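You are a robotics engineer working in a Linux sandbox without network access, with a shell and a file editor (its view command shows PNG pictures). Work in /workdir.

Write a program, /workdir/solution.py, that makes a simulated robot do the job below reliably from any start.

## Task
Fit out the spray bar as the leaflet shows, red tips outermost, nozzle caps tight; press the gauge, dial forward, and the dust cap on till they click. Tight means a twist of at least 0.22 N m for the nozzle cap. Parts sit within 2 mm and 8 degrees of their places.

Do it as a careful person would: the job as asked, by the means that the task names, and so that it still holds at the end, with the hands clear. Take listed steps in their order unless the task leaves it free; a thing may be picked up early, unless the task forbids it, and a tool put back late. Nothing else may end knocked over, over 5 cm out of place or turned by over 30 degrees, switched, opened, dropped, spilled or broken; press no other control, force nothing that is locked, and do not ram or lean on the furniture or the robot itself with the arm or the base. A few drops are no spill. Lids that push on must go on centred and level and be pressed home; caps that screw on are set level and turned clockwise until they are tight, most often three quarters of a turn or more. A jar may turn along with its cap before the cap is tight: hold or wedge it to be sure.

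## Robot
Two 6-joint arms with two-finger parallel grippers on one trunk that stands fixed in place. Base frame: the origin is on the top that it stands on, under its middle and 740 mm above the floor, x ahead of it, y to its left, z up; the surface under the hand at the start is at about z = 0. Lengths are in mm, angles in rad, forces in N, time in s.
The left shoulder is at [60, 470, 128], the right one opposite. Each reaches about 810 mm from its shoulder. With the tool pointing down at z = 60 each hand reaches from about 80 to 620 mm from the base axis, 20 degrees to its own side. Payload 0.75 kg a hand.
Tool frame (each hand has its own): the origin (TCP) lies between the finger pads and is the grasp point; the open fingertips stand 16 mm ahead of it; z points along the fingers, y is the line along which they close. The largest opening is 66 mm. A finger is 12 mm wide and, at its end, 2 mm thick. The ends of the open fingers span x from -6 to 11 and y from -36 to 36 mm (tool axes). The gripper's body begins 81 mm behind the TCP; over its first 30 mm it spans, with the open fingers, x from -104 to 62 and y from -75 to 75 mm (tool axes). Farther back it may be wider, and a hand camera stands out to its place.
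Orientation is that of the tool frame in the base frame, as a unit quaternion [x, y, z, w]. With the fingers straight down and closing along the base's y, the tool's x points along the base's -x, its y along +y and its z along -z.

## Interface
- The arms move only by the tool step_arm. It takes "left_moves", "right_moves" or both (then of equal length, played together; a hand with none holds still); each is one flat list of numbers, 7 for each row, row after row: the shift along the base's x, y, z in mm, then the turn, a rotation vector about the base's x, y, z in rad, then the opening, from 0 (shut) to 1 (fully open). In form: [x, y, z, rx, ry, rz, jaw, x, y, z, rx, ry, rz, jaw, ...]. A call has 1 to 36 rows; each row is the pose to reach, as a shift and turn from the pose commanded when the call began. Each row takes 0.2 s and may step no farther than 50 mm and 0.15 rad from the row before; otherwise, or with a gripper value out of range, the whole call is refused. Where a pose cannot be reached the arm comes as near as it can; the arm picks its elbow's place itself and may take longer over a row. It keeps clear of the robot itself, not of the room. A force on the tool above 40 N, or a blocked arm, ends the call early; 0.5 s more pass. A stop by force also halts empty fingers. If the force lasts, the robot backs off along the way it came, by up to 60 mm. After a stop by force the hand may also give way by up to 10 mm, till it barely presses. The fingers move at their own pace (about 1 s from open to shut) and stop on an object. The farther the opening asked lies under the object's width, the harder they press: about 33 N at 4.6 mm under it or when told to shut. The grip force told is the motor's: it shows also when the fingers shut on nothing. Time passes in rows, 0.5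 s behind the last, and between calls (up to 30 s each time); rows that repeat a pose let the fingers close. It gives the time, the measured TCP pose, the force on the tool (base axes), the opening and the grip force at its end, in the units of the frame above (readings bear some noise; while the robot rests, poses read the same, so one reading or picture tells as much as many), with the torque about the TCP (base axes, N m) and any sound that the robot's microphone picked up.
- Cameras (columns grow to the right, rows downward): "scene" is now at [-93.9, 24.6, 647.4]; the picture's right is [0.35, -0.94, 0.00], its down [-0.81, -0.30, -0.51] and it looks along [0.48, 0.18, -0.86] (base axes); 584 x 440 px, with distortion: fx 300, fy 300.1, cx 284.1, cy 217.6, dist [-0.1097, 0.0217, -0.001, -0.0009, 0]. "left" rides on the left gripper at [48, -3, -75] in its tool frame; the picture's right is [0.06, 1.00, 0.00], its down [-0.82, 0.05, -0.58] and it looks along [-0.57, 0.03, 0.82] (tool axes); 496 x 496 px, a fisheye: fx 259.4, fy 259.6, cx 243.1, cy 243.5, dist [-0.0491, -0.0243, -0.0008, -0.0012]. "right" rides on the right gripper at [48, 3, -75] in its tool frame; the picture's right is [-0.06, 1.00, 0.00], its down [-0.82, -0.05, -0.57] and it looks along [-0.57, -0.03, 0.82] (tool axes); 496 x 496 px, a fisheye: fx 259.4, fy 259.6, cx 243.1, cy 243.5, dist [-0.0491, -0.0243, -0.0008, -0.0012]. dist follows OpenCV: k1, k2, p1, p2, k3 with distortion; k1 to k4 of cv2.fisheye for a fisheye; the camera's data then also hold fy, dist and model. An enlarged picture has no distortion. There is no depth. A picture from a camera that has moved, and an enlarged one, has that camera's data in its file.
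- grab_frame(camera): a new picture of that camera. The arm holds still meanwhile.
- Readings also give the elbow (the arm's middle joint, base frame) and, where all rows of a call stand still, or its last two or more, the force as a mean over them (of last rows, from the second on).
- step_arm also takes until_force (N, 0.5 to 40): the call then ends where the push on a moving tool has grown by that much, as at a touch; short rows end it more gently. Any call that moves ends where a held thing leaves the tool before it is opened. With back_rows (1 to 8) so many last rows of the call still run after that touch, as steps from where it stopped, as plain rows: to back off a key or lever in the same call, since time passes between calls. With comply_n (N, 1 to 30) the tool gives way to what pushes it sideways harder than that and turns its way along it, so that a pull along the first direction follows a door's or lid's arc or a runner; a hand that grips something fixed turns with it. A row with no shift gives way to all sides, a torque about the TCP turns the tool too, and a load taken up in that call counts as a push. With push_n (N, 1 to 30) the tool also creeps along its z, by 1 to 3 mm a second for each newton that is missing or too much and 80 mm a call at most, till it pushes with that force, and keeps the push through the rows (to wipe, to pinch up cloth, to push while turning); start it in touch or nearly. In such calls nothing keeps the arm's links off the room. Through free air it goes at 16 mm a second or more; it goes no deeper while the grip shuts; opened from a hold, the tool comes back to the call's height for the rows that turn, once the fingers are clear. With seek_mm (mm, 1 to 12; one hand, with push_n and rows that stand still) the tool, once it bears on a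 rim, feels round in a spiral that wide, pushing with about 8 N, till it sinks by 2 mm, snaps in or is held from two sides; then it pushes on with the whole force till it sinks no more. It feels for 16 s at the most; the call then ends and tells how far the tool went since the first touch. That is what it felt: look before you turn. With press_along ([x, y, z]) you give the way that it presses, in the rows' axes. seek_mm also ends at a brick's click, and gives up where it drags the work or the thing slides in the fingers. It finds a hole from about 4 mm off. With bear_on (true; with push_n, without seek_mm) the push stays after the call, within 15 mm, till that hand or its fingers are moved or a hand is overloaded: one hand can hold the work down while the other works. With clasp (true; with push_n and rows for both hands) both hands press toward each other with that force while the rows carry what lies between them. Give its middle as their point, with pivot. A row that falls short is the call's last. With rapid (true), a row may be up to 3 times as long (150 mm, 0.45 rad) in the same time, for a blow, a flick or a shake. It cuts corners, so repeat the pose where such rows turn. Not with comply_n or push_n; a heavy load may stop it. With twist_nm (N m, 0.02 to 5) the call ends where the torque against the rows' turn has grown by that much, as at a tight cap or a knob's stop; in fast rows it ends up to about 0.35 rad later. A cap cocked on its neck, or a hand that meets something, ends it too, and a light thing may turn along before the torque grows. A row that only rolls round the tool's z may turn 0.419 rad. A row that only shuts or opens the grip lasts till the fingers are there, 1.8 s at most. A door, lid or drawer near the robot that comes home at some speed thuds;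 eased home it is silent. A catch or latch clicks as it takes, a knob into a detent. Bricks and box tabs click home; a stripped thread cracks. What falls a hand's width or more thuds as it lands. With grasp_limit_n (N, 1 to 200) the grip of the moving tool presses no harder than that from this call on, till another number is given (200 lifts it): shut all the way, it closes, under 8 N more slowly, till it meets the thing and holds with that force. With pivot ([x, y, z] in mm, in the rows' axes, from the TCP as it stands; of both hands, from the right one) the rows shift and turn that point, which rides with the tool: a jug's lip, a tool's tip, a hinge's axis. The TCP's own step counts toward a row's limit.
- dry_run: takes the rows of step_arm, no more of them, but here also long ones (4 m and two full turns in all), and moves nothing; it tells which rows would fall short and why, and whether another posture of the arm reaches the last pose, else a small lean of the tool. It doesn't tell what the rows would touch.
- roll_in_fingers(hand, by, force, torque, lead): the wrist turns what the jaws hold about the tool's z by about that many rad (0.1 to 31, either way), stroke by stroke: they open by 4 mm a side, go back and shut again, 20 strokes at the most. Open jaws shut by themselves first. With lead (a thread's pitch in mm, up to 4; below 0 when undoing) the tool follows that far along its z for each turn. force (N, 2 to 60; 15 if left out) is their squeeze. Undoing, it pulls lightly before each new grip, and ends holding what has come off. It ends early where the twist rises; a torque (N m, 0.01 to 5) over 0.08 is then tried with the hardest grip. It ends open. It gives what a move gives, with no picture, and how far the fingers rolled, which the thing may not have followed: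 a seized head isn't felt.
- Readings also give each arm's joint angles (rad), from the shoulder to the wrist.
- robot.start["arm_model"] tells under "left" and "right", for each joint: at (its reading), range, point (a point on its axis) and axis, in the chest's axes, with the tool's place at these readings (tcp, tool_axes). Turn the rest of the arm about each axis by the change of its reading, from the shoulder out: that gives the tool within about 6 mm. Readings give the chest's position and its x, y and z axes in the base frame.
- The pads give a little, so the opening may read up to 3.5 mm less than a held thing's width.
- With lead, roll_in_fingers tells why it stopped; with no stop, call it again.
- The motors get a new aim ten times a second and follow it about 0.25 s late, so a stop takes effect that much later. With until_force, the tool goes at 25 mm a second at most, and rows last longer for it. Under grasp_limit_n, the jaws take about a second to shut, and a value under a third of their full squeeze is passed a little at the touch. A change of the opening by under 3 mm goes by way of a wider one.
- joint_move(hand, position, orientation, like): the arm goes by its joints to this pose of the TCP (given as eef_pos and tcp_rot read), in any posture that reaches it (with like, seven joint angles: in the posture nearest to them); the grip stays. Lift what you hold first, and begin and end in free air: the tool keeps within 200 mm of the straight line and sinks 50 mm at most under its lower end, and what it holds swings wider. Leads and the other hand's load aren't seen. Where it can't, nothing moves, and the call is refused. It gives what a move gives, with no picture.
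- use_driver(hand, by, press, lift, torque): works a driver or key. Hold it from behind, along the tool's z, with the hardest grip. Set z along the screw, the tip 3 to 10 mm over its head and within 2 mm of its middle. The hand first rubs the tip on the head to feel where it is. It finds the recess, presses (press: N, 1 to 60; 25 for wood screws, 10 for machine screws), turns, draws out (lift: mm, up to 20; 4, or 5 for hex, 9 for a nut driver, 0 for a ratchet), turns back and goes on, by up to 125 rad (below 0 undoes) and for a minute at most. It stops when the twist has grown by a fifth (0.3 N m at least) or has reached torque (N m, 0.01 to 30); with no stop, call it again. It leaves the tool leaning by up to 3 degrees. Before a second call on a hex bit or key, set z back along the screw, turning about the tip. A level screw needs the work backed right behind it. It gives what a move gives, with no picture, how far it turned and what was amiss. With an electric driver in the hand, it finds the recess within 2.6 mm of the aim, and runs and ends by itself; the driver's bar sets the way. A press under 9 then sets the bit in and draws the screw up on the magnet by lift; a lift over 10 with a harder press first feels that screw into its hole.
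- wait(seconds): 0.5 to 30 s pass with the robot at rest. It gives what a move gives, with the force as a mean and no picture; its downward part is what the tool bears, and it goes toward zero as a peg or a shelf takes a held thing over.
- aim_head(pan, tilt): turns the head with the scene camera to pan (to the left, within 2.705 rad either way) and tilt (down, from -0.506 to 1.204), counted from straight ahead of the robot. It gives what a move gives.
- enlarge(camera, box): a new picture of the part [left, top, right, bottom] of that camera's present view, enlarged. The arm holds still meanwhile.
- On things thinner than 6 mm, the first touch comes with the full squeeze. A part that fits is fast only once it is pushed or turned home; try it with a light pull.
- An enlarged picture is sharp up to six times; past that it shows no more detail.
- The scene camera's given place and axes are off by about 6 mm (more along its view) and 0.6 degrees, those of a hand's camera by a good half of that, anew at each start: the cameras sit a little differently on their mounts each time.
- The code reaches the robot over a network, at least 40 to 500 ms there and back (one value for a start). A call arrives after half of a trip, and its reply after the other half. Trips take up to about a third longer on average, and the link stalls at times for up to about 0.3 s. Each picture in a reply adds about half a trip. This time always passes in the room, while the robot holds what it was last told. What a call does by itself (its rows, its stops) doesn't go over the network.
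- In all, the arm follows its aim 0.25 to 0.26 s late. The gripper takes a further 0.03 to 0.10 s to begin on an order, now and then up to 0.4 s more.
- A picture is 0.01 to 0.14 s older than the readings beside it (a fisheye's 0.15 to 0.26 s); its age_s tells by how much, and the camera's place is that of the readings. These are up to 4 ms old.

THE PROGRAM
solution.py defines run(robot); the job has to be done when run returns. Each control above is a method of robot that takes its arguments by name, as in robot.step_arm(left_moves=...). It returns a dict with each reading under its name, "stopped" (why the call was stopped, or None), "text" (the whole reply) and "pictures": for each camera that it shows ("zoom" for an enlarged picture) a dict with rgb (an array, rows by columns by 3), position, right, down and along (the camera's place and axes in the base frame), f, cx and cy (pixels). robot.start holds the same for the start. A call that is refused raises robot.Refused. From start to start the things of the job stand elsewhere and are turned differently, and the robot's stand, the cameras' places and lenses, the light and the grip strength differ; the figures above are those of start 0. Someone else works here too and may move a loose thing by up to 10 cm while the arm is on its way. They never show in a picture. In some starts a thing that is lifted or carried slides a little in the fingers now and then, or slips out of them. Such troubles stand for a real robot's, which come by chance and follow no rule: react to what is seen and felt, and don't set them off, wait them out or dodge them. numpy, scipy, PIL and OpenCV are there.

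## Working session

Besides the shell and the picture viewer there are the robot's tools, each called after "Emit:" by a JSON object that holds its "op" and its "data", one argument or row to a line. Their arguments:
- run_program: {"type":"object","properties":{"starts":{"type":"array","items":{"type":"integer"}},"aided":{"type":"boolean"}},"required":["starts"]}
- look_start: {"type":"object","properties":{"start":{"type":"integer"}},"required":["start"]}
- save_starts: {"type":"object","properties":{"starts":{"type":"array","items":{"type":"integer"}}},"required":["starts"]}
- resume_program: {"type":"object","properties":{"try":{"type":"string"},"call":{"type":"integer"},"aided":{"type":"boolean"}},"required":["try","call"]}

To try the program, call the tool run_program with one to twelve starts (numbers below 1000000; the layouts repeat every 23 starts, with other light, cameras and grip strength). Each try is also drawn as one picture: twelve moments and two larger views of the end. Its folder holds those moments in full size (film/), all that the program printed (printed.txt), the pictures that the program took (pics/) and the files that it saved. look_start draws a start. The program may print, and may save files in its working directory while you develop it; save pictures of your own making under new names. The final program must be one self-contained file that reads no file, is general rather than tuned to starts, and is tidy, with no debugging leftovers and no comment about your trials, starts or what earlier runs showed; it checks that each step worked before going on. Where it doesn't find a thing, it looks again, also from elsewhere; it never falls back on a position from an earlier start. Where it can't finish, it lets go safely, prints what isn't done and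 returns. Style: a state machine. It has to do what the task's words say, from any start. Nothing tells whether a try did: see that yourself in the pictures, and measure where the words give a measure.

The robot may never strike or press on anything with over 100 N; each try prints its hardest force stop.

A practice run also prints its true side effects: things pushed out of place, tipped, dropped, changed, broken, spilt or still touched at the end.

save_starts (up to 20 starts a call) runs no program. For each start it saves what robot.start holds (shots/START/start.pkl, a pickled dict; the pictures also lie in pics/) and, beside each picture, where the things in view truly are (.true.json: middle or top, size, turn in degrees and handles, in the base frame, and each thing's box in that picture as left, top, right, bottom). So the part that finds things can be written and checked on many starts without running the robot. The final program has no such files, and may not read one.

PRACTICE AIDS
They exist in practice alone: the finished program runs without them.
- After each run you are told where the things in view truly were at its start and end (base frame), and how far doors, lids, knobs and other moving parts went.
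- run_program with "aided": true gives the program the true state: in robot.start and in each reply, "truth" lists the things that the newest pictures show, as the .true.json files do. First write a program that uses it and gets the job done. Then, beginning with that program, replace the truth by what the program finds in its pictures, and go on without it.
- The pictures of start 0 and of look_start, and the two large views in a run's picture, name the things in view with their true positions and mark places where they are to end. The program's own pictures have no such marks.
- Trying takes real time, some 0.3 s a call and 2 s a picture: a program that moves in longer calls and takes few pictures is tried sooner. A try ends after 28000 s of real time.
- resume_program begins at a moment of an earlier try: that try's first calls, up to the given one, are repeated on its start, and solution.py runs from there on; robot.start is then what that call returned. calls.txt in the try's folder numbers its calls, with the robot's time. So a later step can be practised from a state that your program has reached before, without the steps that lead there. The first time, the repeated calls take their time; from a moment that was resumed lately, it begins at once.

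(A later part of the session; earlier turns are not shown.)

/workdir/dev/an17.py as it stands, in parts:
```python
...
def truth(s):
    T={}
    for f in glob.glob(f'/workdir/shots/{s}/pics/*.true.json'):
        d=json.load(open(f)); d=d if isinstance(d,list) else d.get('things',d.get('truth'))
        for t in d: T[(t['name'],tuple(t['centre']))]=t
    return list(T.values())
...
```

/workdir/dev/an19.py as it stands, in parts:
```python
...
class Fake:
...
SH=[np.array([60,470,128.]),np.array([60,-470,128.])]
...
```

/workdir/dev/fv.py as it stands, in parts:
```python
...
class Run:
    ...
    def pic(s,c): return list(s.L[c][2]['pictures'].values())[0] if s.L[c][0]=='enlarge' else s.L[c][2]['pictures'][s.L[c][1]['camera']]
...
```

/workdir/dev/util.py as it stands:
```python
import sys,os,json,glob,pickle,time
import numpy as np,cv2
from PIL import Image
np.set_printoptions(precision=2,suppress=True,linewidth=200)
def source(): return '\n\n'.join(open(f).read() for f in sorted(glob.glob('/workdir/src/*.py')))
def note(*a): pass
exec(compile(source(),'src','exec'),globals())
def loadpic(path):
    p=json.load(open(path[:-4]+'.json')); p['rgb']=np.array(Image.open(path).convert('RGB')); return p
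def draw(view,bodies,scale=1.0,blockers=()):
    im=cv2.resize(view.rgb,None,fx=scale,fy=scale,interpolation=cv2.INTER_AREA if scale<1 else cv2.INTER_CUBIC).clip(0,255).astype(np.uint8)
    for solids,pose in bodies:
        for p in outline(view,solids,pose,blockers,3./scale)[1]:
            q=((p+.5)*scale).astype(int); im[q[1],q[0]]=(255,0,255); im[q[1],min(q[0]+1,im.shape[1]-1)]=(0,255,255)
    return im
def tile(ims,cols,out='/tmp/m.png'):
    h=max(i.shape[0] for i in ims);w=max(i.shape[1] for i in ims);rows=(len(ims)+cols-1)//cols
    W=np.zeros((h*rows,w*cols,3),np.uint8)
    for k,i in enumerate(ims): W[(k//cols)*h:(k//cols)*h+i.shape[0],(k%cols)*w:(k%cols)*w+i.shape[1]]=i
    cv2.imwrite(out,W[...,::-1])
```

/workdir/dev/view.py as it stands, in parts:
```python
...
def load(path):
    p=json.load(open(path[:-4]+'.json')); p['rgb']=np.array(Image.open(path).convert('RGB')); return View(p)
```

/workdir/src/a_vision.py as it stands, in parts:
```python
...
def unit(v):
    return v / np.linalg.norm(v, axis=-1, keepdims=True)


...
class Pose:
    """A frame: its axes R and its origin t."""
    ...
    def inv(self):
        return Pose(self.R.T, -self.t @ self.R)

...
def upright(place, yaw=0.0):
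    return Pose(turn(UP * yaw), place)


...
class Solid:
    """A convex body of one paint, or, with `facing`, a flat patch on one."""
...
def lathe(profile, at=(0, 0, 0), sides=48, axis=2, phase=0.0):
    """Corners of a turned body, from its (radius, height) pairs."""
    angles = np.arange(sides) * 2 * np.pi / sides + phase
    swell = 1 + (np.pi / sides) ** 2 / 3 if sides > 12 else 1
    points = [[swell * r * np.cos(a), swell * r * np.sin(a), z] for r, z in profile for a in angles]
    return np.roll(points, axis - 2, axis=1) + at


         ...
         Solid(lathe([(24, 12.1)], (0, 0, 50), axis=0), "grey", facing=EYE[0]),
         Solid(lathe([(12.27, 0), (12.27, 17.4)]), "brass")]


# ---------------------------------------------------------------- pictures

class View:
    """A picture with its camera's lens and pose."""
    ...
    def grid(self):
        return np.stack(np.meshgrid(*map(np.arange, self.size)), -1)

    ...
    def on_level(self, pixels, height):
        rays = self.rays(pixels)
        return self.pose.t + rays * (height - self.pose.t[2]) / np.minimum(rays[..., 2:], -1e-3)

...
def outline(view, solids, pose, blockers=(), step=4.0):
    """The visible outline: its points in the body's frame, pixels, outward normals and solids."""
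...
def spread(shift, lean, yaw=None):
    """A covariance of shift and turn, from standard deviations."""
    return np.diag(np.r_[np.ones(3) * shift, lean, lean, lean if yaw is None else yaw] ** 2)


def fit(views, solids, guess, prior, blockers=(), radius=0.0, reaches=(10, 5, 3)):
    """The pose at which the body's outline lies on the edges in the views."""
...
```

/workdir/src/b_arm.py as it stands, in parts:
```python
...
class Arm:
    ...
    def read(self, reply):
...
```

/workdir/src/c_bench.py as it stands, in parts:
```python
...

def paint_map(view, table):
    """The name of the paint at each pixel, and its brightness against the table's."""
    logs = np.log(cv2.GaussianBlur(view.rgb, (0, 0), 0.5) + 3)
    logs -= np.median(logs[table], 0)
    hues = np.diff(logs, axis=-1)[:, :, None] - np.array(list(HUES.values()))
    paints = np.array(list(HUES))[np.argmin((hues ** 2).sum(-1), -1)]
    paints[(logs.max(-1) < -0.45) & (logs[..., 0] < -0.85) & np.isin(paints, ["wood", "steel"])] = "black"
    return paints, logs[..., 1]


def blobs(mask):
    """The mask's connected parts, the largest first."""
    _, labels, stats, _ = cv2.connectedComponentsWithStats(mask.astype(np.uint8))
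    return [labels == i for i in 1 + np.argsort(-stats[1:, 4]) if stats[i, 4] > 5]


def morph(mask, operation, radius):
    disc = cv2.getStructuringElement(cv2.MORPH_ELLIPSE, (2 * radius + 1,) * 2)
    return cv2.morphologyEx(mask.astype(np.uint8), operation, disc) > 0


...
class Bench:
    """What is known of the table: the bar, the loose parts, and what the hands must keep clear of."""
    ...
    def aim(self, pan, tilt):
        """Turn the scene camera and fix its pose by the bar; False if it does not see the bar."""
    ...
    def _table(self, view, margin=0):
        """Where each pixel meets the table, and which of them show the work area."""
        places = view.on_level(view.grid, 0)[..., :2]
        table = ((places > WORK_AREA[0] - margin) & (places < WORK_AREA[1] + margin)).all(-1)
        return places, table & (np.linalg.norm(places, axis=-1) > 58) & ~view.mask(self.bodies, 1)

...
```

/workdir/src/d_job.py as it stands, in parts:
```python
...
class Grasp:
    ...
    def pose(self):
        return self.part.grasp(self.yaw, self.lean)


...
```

```bash
cd /workdir && cat dev/fv.py dev/an19.py; ls shots/0 shots/0/pics; python3 - <<'P'
import json,glob
for s in range(20):
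    t=json.load(open(glob.glob('/workdir/shots/%d/pics/*scene.true.json'%s)[0]))
    t=t if isinstance(t,list) else t.get('things',t)
    for x in t:
        if 'leaflet' in x['name']: print(s,x)
P
ls runs/019_start4 runs/019_start4/film
```

```text
from util import *
def solids_of(n):
    if n=='BAR': return BAR
    if n=='FALLEN': return FALLEN_STRAINER
    if isinstance(n,str): return [k.shape for k in KINDS if k.name==n][0]
    return finger_shape(n)
class Run:
    def __init__(s,d):
        d=d if os.path.isdir(d) else '/workdir/runs/'+d
        s.L=pickle.load(open(d+'/log.pkl','rb')); s.F=pickle.load(open(d+'/fits.pkl','rb'))
    def pic(s,c): return list(s.L[c][2]['pictures'].values())[0] if s.L[c][0]=='enlarge' else s.L[c][2]['pictures'][s.L[c][1]['camera']]
    def fits(s,c): return [f for f in s.F if f['call']==c]
    def args(s,f): return dict(views=[View(s.pic(f['call']),Pose(*f['view']))],solids=solids_of(f['solids']),guess=Pose(*f['guess']),prior=f['prior'],blockers=[(solids_of(n),Pose(*p)) for n,p in f['blockers']],radius=f['radius'],reaches=f['reaches'])
    def image(s,c,scale=1.,over=True):
        im=cv2.resize(s.pic(c)['rgb'],None,fx=scale,fy=scale,interpolation=cv2.INTER_AREA if scale<1 else cv2.INTER_CUBIC).copy()
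        best={}
        for f in s.fits(c):
            if f['solids'] not in best or f['share']*f['count']>best[f['solids']]['share']*best[f['solids']]['count']: best[f['solids']]=f
        for f in best.values() if over else []:
            a=s.args(f)
            for p in outline(a['views'][0],a['solids'],Pose(*f['pose']),a['blockers'],4./scale)[1]:
                q=((p+.5)*scale).astype(int); im[q[1],q[0]]=(255,0,255); im[q[1],min(q[0]+1,im.shape[1]-1)]=(0,255,255)
        cv2.putText(im,str(c),(4,16),0,.5,(255,255,255),1)
        return im
if __name__=='__main__':
    ims=[];scale=float(os.environ.get('S',1));R=None
    for a in sys.argv[1:]:
        if 'start' in a: R=Run(a)
        else: ims.append(R.image(int(a.rstrip('n')),scale,not a.endswith('n')))
    tile(ims,int(os.environ.get('C',3)))
from util import *
from an17 import truth
NAME={'strainer':'blue str','red tip':'red','yellow tip':'yellow','nozzle cap':'nozzle','gauge':'pressure','dust cap':'orange'}
def compare(parts,T,tag,near=None):
    T=[t for t in T if t['name'] not in('leaflet','strainer rack')]; used=set();errs=[];msg=''
    for p in parts:
        c=[(np.linalg.norm(p.middle[:2]-t['centre'][:2]),i) for i,t in enumerate(T) if t['name'].startswith(NAME[p.kind.name])]
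        if not c or min(c)[0]>45 or min(c)[1] in used: msg+=' FALSE %s %s'%(p.kind.name,p.middle.round())
        else: used.add(min(c)[1]); errs.append(p.middle[:2]-T[min(c)[1]]['centre'][:2])
    for i,t in enumerate(T):
        if i not in used and (near is None or near(t)): msg+=' MISS %s %s'%(t['name'],t['centre'])
    e=np.array(errs).reshape(-1,2)
    print(tag,len(used),'max dev %.0f'%(np.linalg.norm(e-np.median(e,0),axis=1).max() if len(e) else 0),msg)
class Fake:
    def __init__(s,pic): s.pic=pic
    def aim_head(s,**k): pass
    def grab_frame(s,**k): return {'pictures':{'scene':s.pic}}
    def enlarge(s,**k): return {'pictures':{'zoom':s.pic}}
SH=[np.array([60,470,128.]),np.array([60,-470,128.])]
if __name__=='__main__':
  for s in [*range(18),19]:
    st=pickle.load(open(f'../shots/{s}/start.pkl','rb')); b=Bench(Fake(st['pictures']['scene']),SH); t=time.time(); ok=b.aim(0,0); b.survey()
    T=truth(s); l=[x for x in T if x['name']=='leaflet'][0]; Lf=upright([*l['centre'][:2],0],np.radians(l['yaw']+90))
    compare(b.loose,T,'%d %s leaf %s rack %d %.1fs'%(s,ok,b._before_leaflet(Lf([[-96.5,y,0] for y in(-150,0,150)])).round(),len(b.rack),time.time()-t))
  for d in sorted(glob.glob('../runs/010*')):
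    L=pickle.load(open(d+'/log.pkl','rb')); r=[r for n,k,r in L if n=='grab_frame'][0]
    b=Bench(Fake(r['pictures']['scene']),SH); b.aim(0,0);b.survey();T=r['truth']
    l=[x for x in T if x['name']=='leaflet'][0]; Lf=upright([*l['centre'][:2],0],np.radians(l['yaw']+90))
    compare(b.loose,T,d[8:]+' leaf %s'%b._before_leaflet(Lf([[-96.5,y,0] for y in(-150,0,150)])).round())
shots/0:
pics
start.pkl

shots/0/pics:
000_left.json
000_left.png
000_left.true.json
000_right.json
000_right.png
000_right.true.json
000_scene.json
000_scene.png
000_scene.true.json
0 {'name': 'leaflet', 'centre': [614.0, 394.0, 133.0], 'size': [420.0, 193.0, 265.0], 'yaw': -98.0, 'tilt': 0, 'foot_top_z': [0.0, 265.0], 'box': [177, 6, 324, 149]}
1 {'name': 'leaflet', 'centre': [617.0, 394.0, 133.0], 'size': [420.0, 193.0, 265.0], 'yaw': -79.0, 'tilt': 0, 'foot_top_z': [0.0, 265.0], 'box': [175, 41, 333, 167]}
2 {'name': 'leaflet', 'centre': [489.0, 373.0, 133.0], 'size': [420.0, 193.0, 265.0], 'yaw': -102.0, 'tilt': 0, 'foot_top_z': [0.0, 265.0], 'box': [105, -29, 303, 131]}
3 {'name': 'leaflet', 'centre': [596.0, 375.0, 133.0], 'size': [420.0, 193.0, 265.0], 'yaw': -86.0, 'tilt': 0, 'foot_top_z': [0.0, 265.0], 'box': [96, 11, 272, 154]}
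4 {'name': 'leaflet', 'centre': [524.0, 476.0, 133.0], 'size': [420.0, 193.0, 265.0], 'yaw': -108.0, 'tilt': 0, 'foot_top_z': [0.0, 265.0], 'box': [86, 26, 237, 169]}
5 {'name': 'leaflet', 'centre': [505.0, 347.0, 133.0], 'size': [420.0, 193.0, 265.0], 'yaw': -106.0, 'tilt': 0, 'foot_top_z': [0.0, 265.0], 'box': [176, -30, 334, 145]}
6 {'name': 'leaflet', 'centre': [478.0, 406.0, 133.0], 'size': [420.0, 193.0, 265.0], 'yaw': -86.0, 'tilt': 0, 'foot_top_z': [0.0, 265.0], 'box': [155, 62, 309, 199]}
7 {'name': 'leaflet', 'centre': [446.0, 411.0, 133.0], 'size': [420.0, 193.0, 265.0], 'yaw': -89.0, 'tilt': 0, 'foot_top_z': [0.0, 265.0], 'box': [93, 102, 259, 227]}
8 {'name': 'leaflet', 'centre': [593.0, 436.0, 133.0], 'size': [420.0, 193.0, 265.0], 'yaw': -96.0, 'tilt': 0, 'foot_top_z': [0.0, 265.0], 'box': [176, -29, 327, 116]}
9 {'name': 'leaflet', 'centre': [578.0, 382.0, 133.0], 'size': [420.0, 193.0, 265.0], 'yaw': -70.0, 'tilt': 0, 'foot_top_z': [0.0, 265.0], 'box': [113, -8, 288, 130]}
10 {'name': 'leaflet', 'centre': [519.0, 373.0, 133.0], 'size': [420.0, 193.0, 265.0], 'yaw': -101.0, 'tilt': 0, 'foot_top_z': [0.0, 265.0], 'box': [104, 59, 263, 198]}
11 {'name': 'leaflet', 'centre': [623.0, 395.0, 133.0], 'size': [420.0, 193.0, 265.0], 'yaw': -85.0, 'tilt': 0, 'foot_top_z': [0.0, 265.0], 'box': [193, 20, 334, 140]}
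12 {'name': 'leaflet', 'centre': [495.0, 330.0, 133.0], 'size': [420.0, 193.0, 265.0], 'yaw': -105.0, 'tilt': 0, 'foot_top_z': [0.0, 265.0], 'box': [114, 54, 279, 212]}
13 {'name': 'leaflet', 'centre': [606.0, 388.0, 133.0], 'size': [420.0, 193.0, 265.0], 'yaw': -95.0, 'tilt': 0, 'foot_top_z': [0.0, 265.0], 'box': [70, -10, 250, 129]}
14 {'name': 'leaflet', 'centre': [473.0, 369.0, 133.0], 'size': [420.0, 193.0, 265.0], 'yaw': -93.0, 'tilt': 0, 'foot_top_z': [0.0, 265.0], 'box': [61, 9, 258, 162]}
15 {'name': 'leaflet', 'centre': [559.0, 372.0, 133.0], 'size': [420.0, 193.0, 265.0], 'yaw': -74.0, 'tilt': 0, 'foot_top_z': [0.0, 265.0], 'box': [75, 52, 255, 184]}
16 {'name': 'leaflet', 'centre': [606.0, 378.0, 133.0], 'size': [420.0, 193.0, 265.0], 'yaw': -78.0, 'tilt': 0, 'foot_top_z': [0.0, 265.0], 'box': [185, 56, 330, 169]}
17 {'name': 'leaflet', 'centre': [496.0, 469.0, 133.0], 'size': [420.0, 193.0, 265.0], 'yaw': -77.0, 'tilt': 0, 'foot_top_z': [0.0, 265.0], 'box': [173, 17, 328, 148]}
19 {'name': 'leaflet', 'centre': [530.0, 419.0, 133.0], 'size': [420.0, 193.0, 265.0], 'yaw': -89.0, 'tilt': 0, 'foot_top_z': [0.0, 265.0], 'box': [64, -29, 257, 113]}
runs/019_start4:
calls.txt
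dev.txt
film
film.png
fits.pkl
log.pkl
pics
printed.txt
solution.py

runs/019_start4/film:
00_0s.png
01_73s.png
02_170s.png
03_310s.png
04_403s.png
05_536s.png
06_617s.png
07_706s.png
08_781s.png
09_852s.png
10_947s.png
11_1036s.png
```

```bash
cd /workdir/dev && python3 - <<'P'
from fv import *
ims=[]
for d in ('019_start4','019_start7','018_start15','018_start6','016_start2','016_start9'):
    R=Run(d); c=[k for k,l in enumerate(R.L) if l[0]=='grab_frame' and l[1]['camera']=='scene'][1]
    ims.append(R.pic(c)['rgb'])
tile(ims,3)
P
```

```text
(no output)
```

View /tmp/m.png

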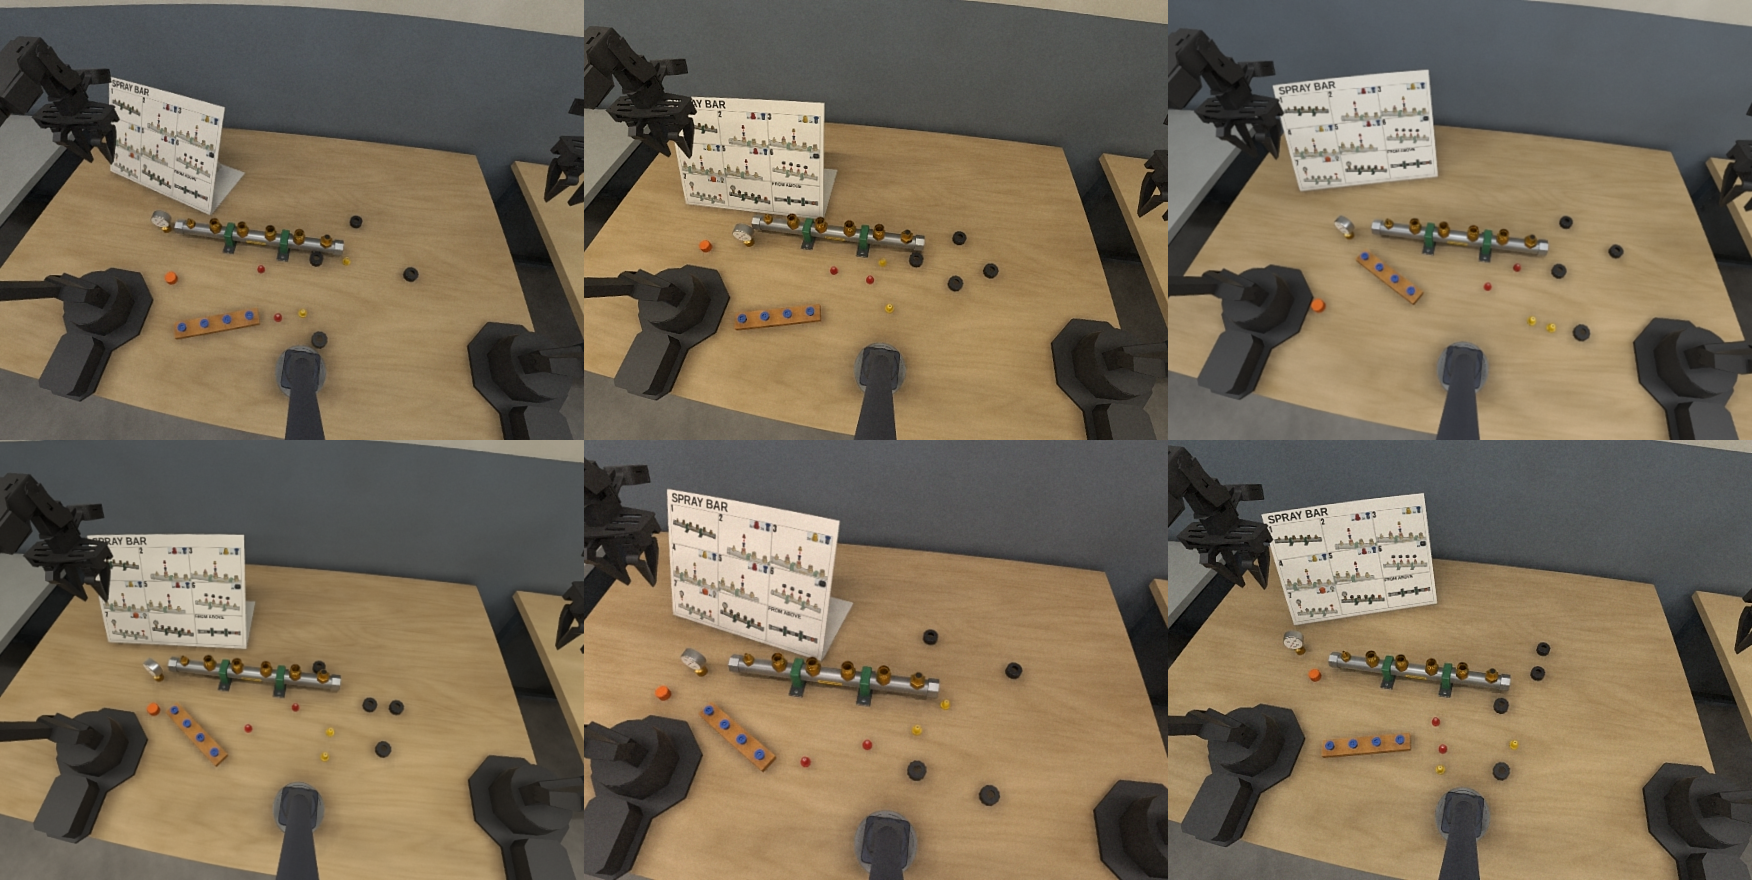

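```bash
cd /workdir && cp -r src /tmp/src_before_leaflet && python3 - <<'P'
import re
def sub(f,a,b,n=1):
    s=open(f).read(); assert s.count(a)>=1,(f,a); open(f,'w').write(s.replace(a,b) if n==0 else s.replace(a,b,n))
f='src/a_vision.py'
sub(f,'''         Solid(lathe([(12.27, 0), (12.27, 17.4)]), "brass")]
''','''         Solid(lathe([(12.27, 0), (12.27, 17.4)]), "brass")]
SHEET = [[x, y, z] for x, z in ((0, 0), (126, 265)) for y in (-210, 210)]
LEAFLET = [Solid(np.r_[SHEET, np.add(SHEET, [[193, 0, 0]] * 2 + [[4, 0, 0]] * 2)], "white", traced=False),
           Solid(SHEET, "white", facing=unit(np.array([-265, 0, 126])))]
''')
f='src/c_bench.py'
sub(f,'''def paint_map(view, table):''','''def find_leaflet(view, sheet):
    """The leaflet's pose, from the pixels of its sheet; None if they do not have its outline."""
    centre = Pose(t=np.mean(SHEET, 0))
    middle = view.on_level(view.grid[sheet].mean(0), centre.t[2])
    match = max((fit([view], LEAFLET, upright(middle, yaw) @ centre.inv, spread((60, 60, 1), 0.002, 0.3),
                     radius=70, reaches=(12, 8, 5, 3)) for yaw in (-0.4, -0.2, 0, 0.2, 0.4)), key=lambda match: match.score)
    note("leaflet", match.pose.t, match.pose.yaw, match.share)  # dev
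    return match.pose if match.share > 0.4 else None


def paint_map(view, table):''')
P
cat > dev/an30.py <<'P'
from fv import *
import util
from an17 import truth
from an19 import Fake,SH
notes=[]
util.note=lambda *a: notes.append(a)
def go(tag,pic,T,cam=None):
    b=Bench(Fake(pic),SH); b.aim(0,0); view=View(pic,b.camera)
    places, table = b._table(view); paints, light = paint_map(view, table)
    white = morph(morph((paints == "steel") & (light > 0), cv2.MORPH_CLOSE, 4), cv2.MORPH_OPEN, 16)
    sheets = [blob for blob in blobs(white) if (blob & table).sum() > 50]
    t=time.time(); p=find_leaflet(view,sheets[0]); t=time.time()-t
    l=[x for x in T if x['name']=='leaflet'][0]; Lf=upright([*l['centre'][:2],0],np.radians(l['yaw']+90))@Pose(t=[-96.5,0,0])
    print(tag,None if p is None else ((Lf.inv@p).t.round(),round(np.degrees((Lf.inv@p).yaw),1)),'%.2f %.1fs'%(notes[-1][-1],t))
    return draw(view,[(LEAFLET,p or Lf)])[:260,:380]
ims=[]
for s in [*range(18),19]:
    st=pickle.load(open(f'../shots/{s}/start.pkl','rb')); ims.append(go(s,st['pictures']['scene'],truth(s)))
for d in sorted(glob.glob('../runs/01[5689]*')):
    L=pickle.load(open(d+'/log.pkl','rb')); r=[r for n,k,r in L if n=='grab_frame' and k['camera']=='scene'][1]
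    if 'truth' in r: ims.append(go(d[8:],r['pictures']['scene'],r['truth']))
tile(ims[-15:],5)
P
cd dev && python3 an30.py 2>&1 | tail -40
```

```text
0 (array([-3., 15.,  0.]), np.float64(0.8)) 0.69 0.2s
1 (array([ 7., 14.,  0.]), np.float64(0.2)) 0.63 0.2s
2 (array([ 1., -4.,  0.]), np.float64(0.3)) 0.92 0.2s
3 (array([26., 13., -0.]), np.float64(-0.3)) 0.50 0.2s
4 None 0.29 0.4s
5 (array([ 4., -8., -0.]), np.float64(0.9)) 0.87 0.3s
6 (array([ 8.,  5., -0.]), np.float64(0.7)) 0.65 0.2s
7 (array([ 8.,  2., -0.]), np.float64(-0.4)) 0.61 0.2s
8 (array([-9., -7.,  0.]), np.float64(-0.2)) 0.94 0.2s
9 (array([ 7.,  4., -0.]), np.float64(0.3)) 0.81 0.2s
10 (array([ 6., -2., -0.]), np.float64(-0.1)) 0.65 0.2s
11 (array([15.,  3., -0.]), np.float64(0.4)) 0.58 0.3s
12 (array([ 8.,  2., -0.]), np.float64(0.6)) 0.64 0.3s
13 (array([-1.,  7.,  0.]), np.float64(1.2)) 0.89 0.2s
14 (array([-3.,  1.,  0.]), np.float64(-0.3)) 0.64 0.2s
15 (array([11.,  4., -0.]), np.float64(0.3)) 0.62 0.2s
16 (array([ 6., -4.,  0.]), np.float64(-0.2)) 0.61 0.2s
17 (array([ 7., 10.,  0.]), np.float64(0.2)) 0.65 0.2s
19 (array([ 4., -1.,  0.]), np.float64(0.1)) 0.96 0.3s
015_start0 (array([-2., 13., -0.]), np.float64(0.6)) 0.65 0.3s
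015_start15 (array([11.,  5., -0.]), np.float64(0.3)) 0.66 0.3s
015_start19 (array([27.,  2.,  0.]), np.float64(0.2)) 0.61 0.3s
015_start5 (array([  5., -11.,  -0.]), np.float64(0.7)) 0.67 0.3s
016_start1 (array([10., 12.,  0.]), np.float64(0.2)) 0.67 0.3s
016_start2 (array([ 1., -6., -0.]), np.float64(0.3)) 0.63 0.2s
016_start4 (array([  9., -20.,   0.]), np.float64(-4.7)) 0.60 0.2s
016_start6 (array([7., 2., 0.]), np.float64(0.7)) 0.59 0.5s
016_start7 (array([20.,  4.,  0.]), np.float64(2.6)) 0.56 0.3s
016_start9 (array([ 6.,  4., -0.]), np.float64(0.3)) 0.68 0.4s
018_start15 (array([11.,  5., -0.]), np.float64(0.2)) 0.65 0.2s
018_start6 (array([7., 2., 0.]), np.float64(0.7)) 0.59 0.2s
019_start1 (array([10., 12.,  0.]), np.float64(0.2)) 0.67 0.2s
019_start4 (array([ 10., -20.,   0.]), np.float64(-4.9)) 0.60 0.2s
019_start7 (array([8., 3., 0.]), np.float64(-0.5)) 0.65 0.2s
```

View /tmp/m.png

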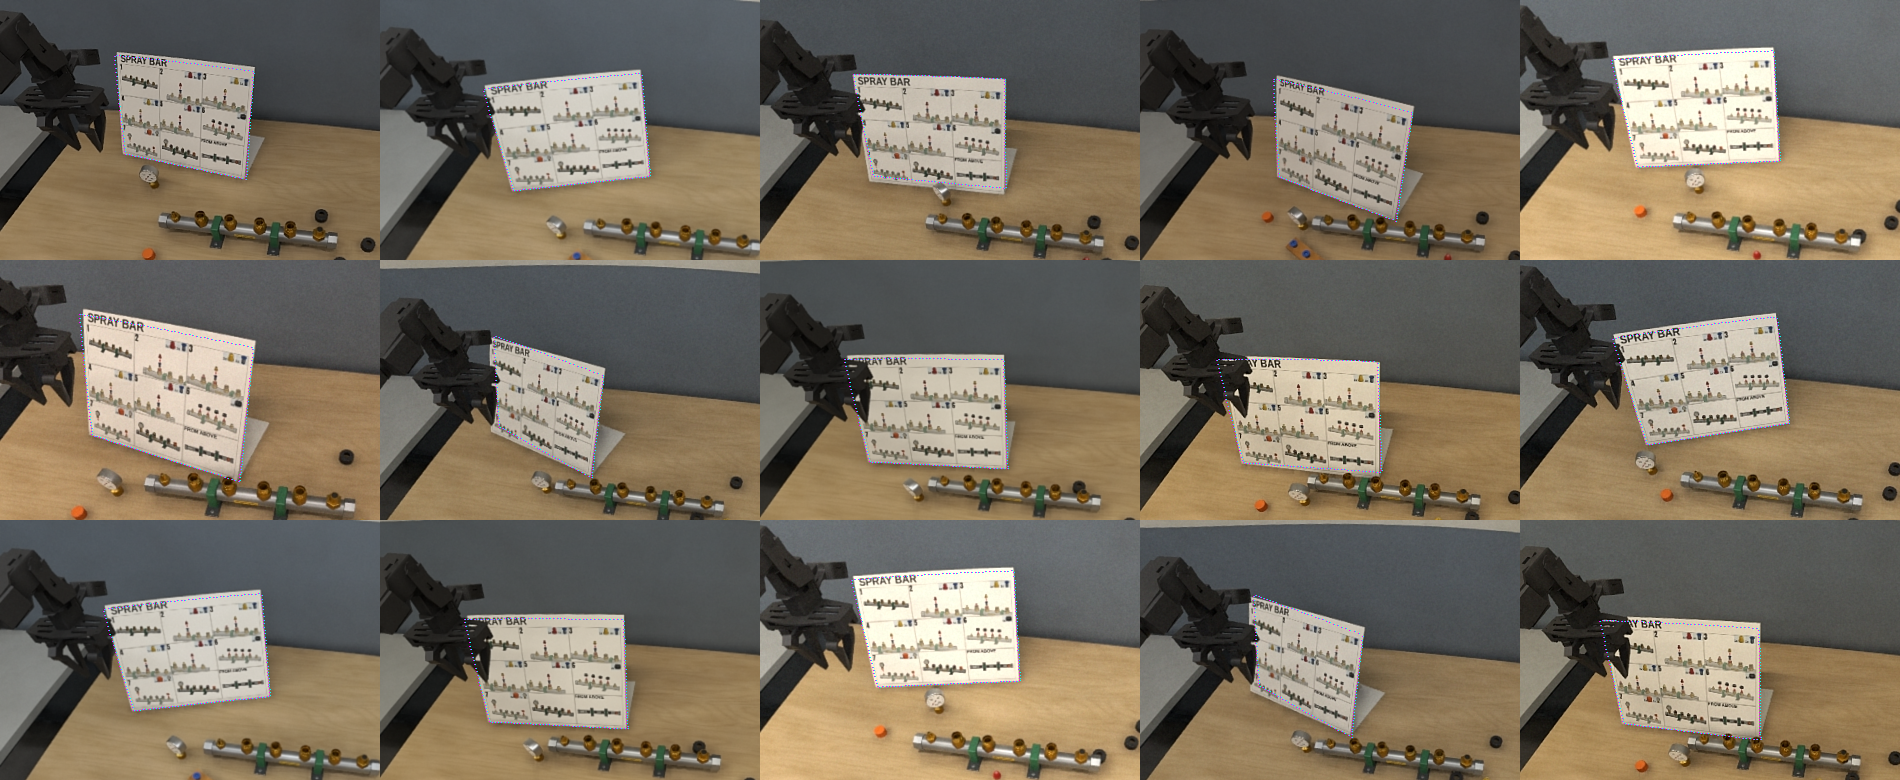

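```bash
cd /workdir/dev && cat > an31.py <<'P'
from fv import *
import util
from an17 import truth
from an19 import Fake,SH
notes=[]
util.note=lambda *a: notes.append(a)
D=[]
def prep(tag,pic,T):
    b=Bench(Fake(pic),SH); b.aim(0,0); view=View(pic,b.camera)
    places, table = b._table(view); paints, light = paint_map(view, table)
    white = morph(morph((paints == "steel") & (light > 0), cv2.MORPH_CLOSE, 4), cv2.MORPH_OPEN, 16)
    sheets = [blob for blob in blobs(white) if (blob & table).sum() > 50]
    l=[x for x in T if x['name']=='leaflet'][0]; Lf=upright([*l['centre'][:2],0],np.radians(l['yaw']+90))@Pose(t=[-96.5,0,0])
    D.append((tag,view,sheets[0],Lf))
for d in sorted(glob.glob('../runs/01[5689]*'))[:11]:
    L=pickle.load(open(d+'/log.pkl','rb')); r=[r for n,k,r in L if n=='grab_frame' and k['camera']=='scene'][1]
    prep(d[8:],r['pictures']['scene'],r['truth'])
for s in (3,4,10,11,12,14,16,17):
    st=pickle.load(open(f'../shots/{s}/start.pkl','rb')); prep(s,st['pictures']['scene'],truth(s))
for top,h in ((126,265),(135,265),(143,265),(151,265),(160,265),(170,265)):
    util.SHEET=S=[[x, y, z] for x, z in ((0, 0), (top, h)) for y in (-210, 210)]
    util.LEAFLET=[Solid(np.r_[S, np.add(S, [[193, 0, 0]] * 2 + [[4, 0, 0]] * 2)], "white", traced=False),Solid(S, "white", facing=unit(np.array([-265, 0, 126])))]
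    E=[]
    for tag,view,sheet,Lf in D:
        find_leaflet(view,sheet); _,t,yaw,share=notes[-1]; E.append([*Lf.inv(t)[:2],np.degrees(yaw-Lf.yaw),share])
    E=np.array(E); print(top,np.median(E,0),np.abs(E).max(0),E[:,3].min())
P
python3 an31.py
```

```text
126 [7.65 2.39 0.27 0.64] [26.63 90.59  5.26  0.68] 0.2871287128712871
135 [6.42 3.84 0.3  0.66] [19.39 86.17  2.95  0.79] 0.36
143 [5.93 4.11 0.42 0.92] [ 14.96 100.26   0.93   1.  ] 0.49019607843137253
151 [4.77 4.27 0.56 0.92] [ 14.2  100.55   1.42   1.  ] 0.46601941747572817
160 [-0.09  3.94  0.59  0.68] [14.26 78.3   2.05  0.96] 0.33
170 [4.45 5.34 0.61 0.63] [ 27.45 198.92   3.06   0.71] 0.2782608695652174
```

```bash
cd /workdir && diff -r /tmp/src_before_leaflet src | head -40; grep -n "travel\|reaches\|route(" src/*.py
```

```text
diff -r /tmp/src_before_leaflet/a_vision.py src/a_vision.py
195a196,198
> SHEET = [[x, y, z] for x, z in ((0, 0), (126, 265)) for y in (-210, 210)]
> LEAFLET = [Solid(np.r_[SHEET, np.add(SHEET, [[193, 0, 0]] * 2 + [[4, 0, 0]] * 2)], "white", traced=False),
>            Solid(SHEET, "white", facing=unit(np.array([-265, 0, 126])))]
diff -r /tmp/src_before_leaflet/c_bench.py src/c_bench.py
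151a152,161
> def find_leaflet(view, sheet):
>     """The leaflet's pose, from the pixels of its sheet; None if they do not have its outline."""
>     centre = Pose(t=np.mean(SHEET, 0))
>     middle = view.on_level(view.grid[sheet].mean(0), centre.t[2])
>     match = max((fit([view], LEAFLET, upright(middle, yaw) @ centre.inv, spread((60, 60, 1), 0.002, 0.3),
>                      radius=70, reaches=(12, 8, 5, 3)) for yaw in (-0.4, -0.2, 0, 0.2, 0.4)), key=lambda match: match.score)
>     note("leaflet", match.pose.t, match.pose.yaw, match.share)  # dev
>     return match.pose if match.share > 0.4 else None
> 
> 
src/a_vision.py:427:def fit(views, solids, guess, prior, blockers=(), radius=0.0, reaches=(10, 5, 3)):
src/a_vision.py:431:    for reach in reaches:
src/b_arm.py:159:    def route(self, pose, height):
src/b_arm.py:171:    def reaches(self, pose, height):
src/b_arm.py:172:        """Whether the arm can travel to the pose, and a little lower and nearer to its base."""
src/b_arm.py:174:        for point in self.route(pose, height) + [pose.moved(3 * unit((self.shoulder - pose.t) * [1, 1, 0]) - 3 * UP)]:
src/b_arm.py:238:    def travel(self, pose, height):
src/b_arm.py:239:        self.move(*self.route(pose, height), pace=1.0)
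src/c_bench.py:146:            match = fit([view], BAR, guess, spread(8, 0.012, 0.05), radius=20, reaches=(4, 3, 2))
src/c_bench.py:157:                     radius=70, reaches=(12, 8, 5, 3)) for yaw in (-0.4, -0.2, 0, 0.2, 0.4)), key=lambda match: match.score)
src/c_bench.py:227:        seen = fit([zoom], BAR, seen, spread(8, 0.012, 0.05), reaches=(6, 4, 3)).pose
src/d_job.py:148:        return next((grasp for grasp in grasps if grasp.arm.reaches(grasp.pose, self.ceiling)), None)
src/d_job.py:177:            if np.isfinite(merit) and self.arm.reaches(self.setting_down(spot, yaw), self.ceiling):
src/d_job.py:219:        for radius, reaches in ((0, (4, 3)), (5, (16, 8, 5, 3))):
src/d_job.py:220:            match = fit([view], *self.carried.body, doubt, [self.arm.fingers], radius, reaches)
src/d_job.py:244:        arm.travel(above, above.t[2] if apart(arm.tool, above) < 70 else self.ceiling)
src/d_job.py:260:            if self.bench.clearance(pose(hand_points(arm.opening))) > 10 and arm.reaches(pose, 200):
src/d_job.py:261:                arm.travel(pose, 200)
src/d_job.py:264:        arm.travel(arm.home, 200)
src/d_job.py:304:            arm.travel(arm.home, 300)
src/d_job.py:314:            arm.travel(downward(bar([0, y, 175]), bar.yaw), 175)
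src/d_job.py:316:            match = max((fit([view], *arm.fingers, spread(4, 0.006), radius=radius, reaches=(2 * radius, 12, 6, 3))
src/d_job.py:324:            arm.travel(arm.home, self.ceiling)
src/d_job.py:359:        arm.travel(above.moved(above.R[:, 0] * (50 if self.kind is PRESSURE_GAUGE else 0)), self.ceiling)
src/d_job.py:367:            arm.travel(arm.home, self.ceiling)
src/d_job.py:374:            arm.travel(plan.pose, self.ceiling)
src/d_job.py:401:        arm.travel(self.setting_down(spot, yaw), self.ceiling)
src/d_job.py:416:        self.arm.travel(self.over_place(HOVER + 28), self.ceiling)
src/d_job.py:515:        self.arm.travel(self.arm.home, self.ceiling)
```

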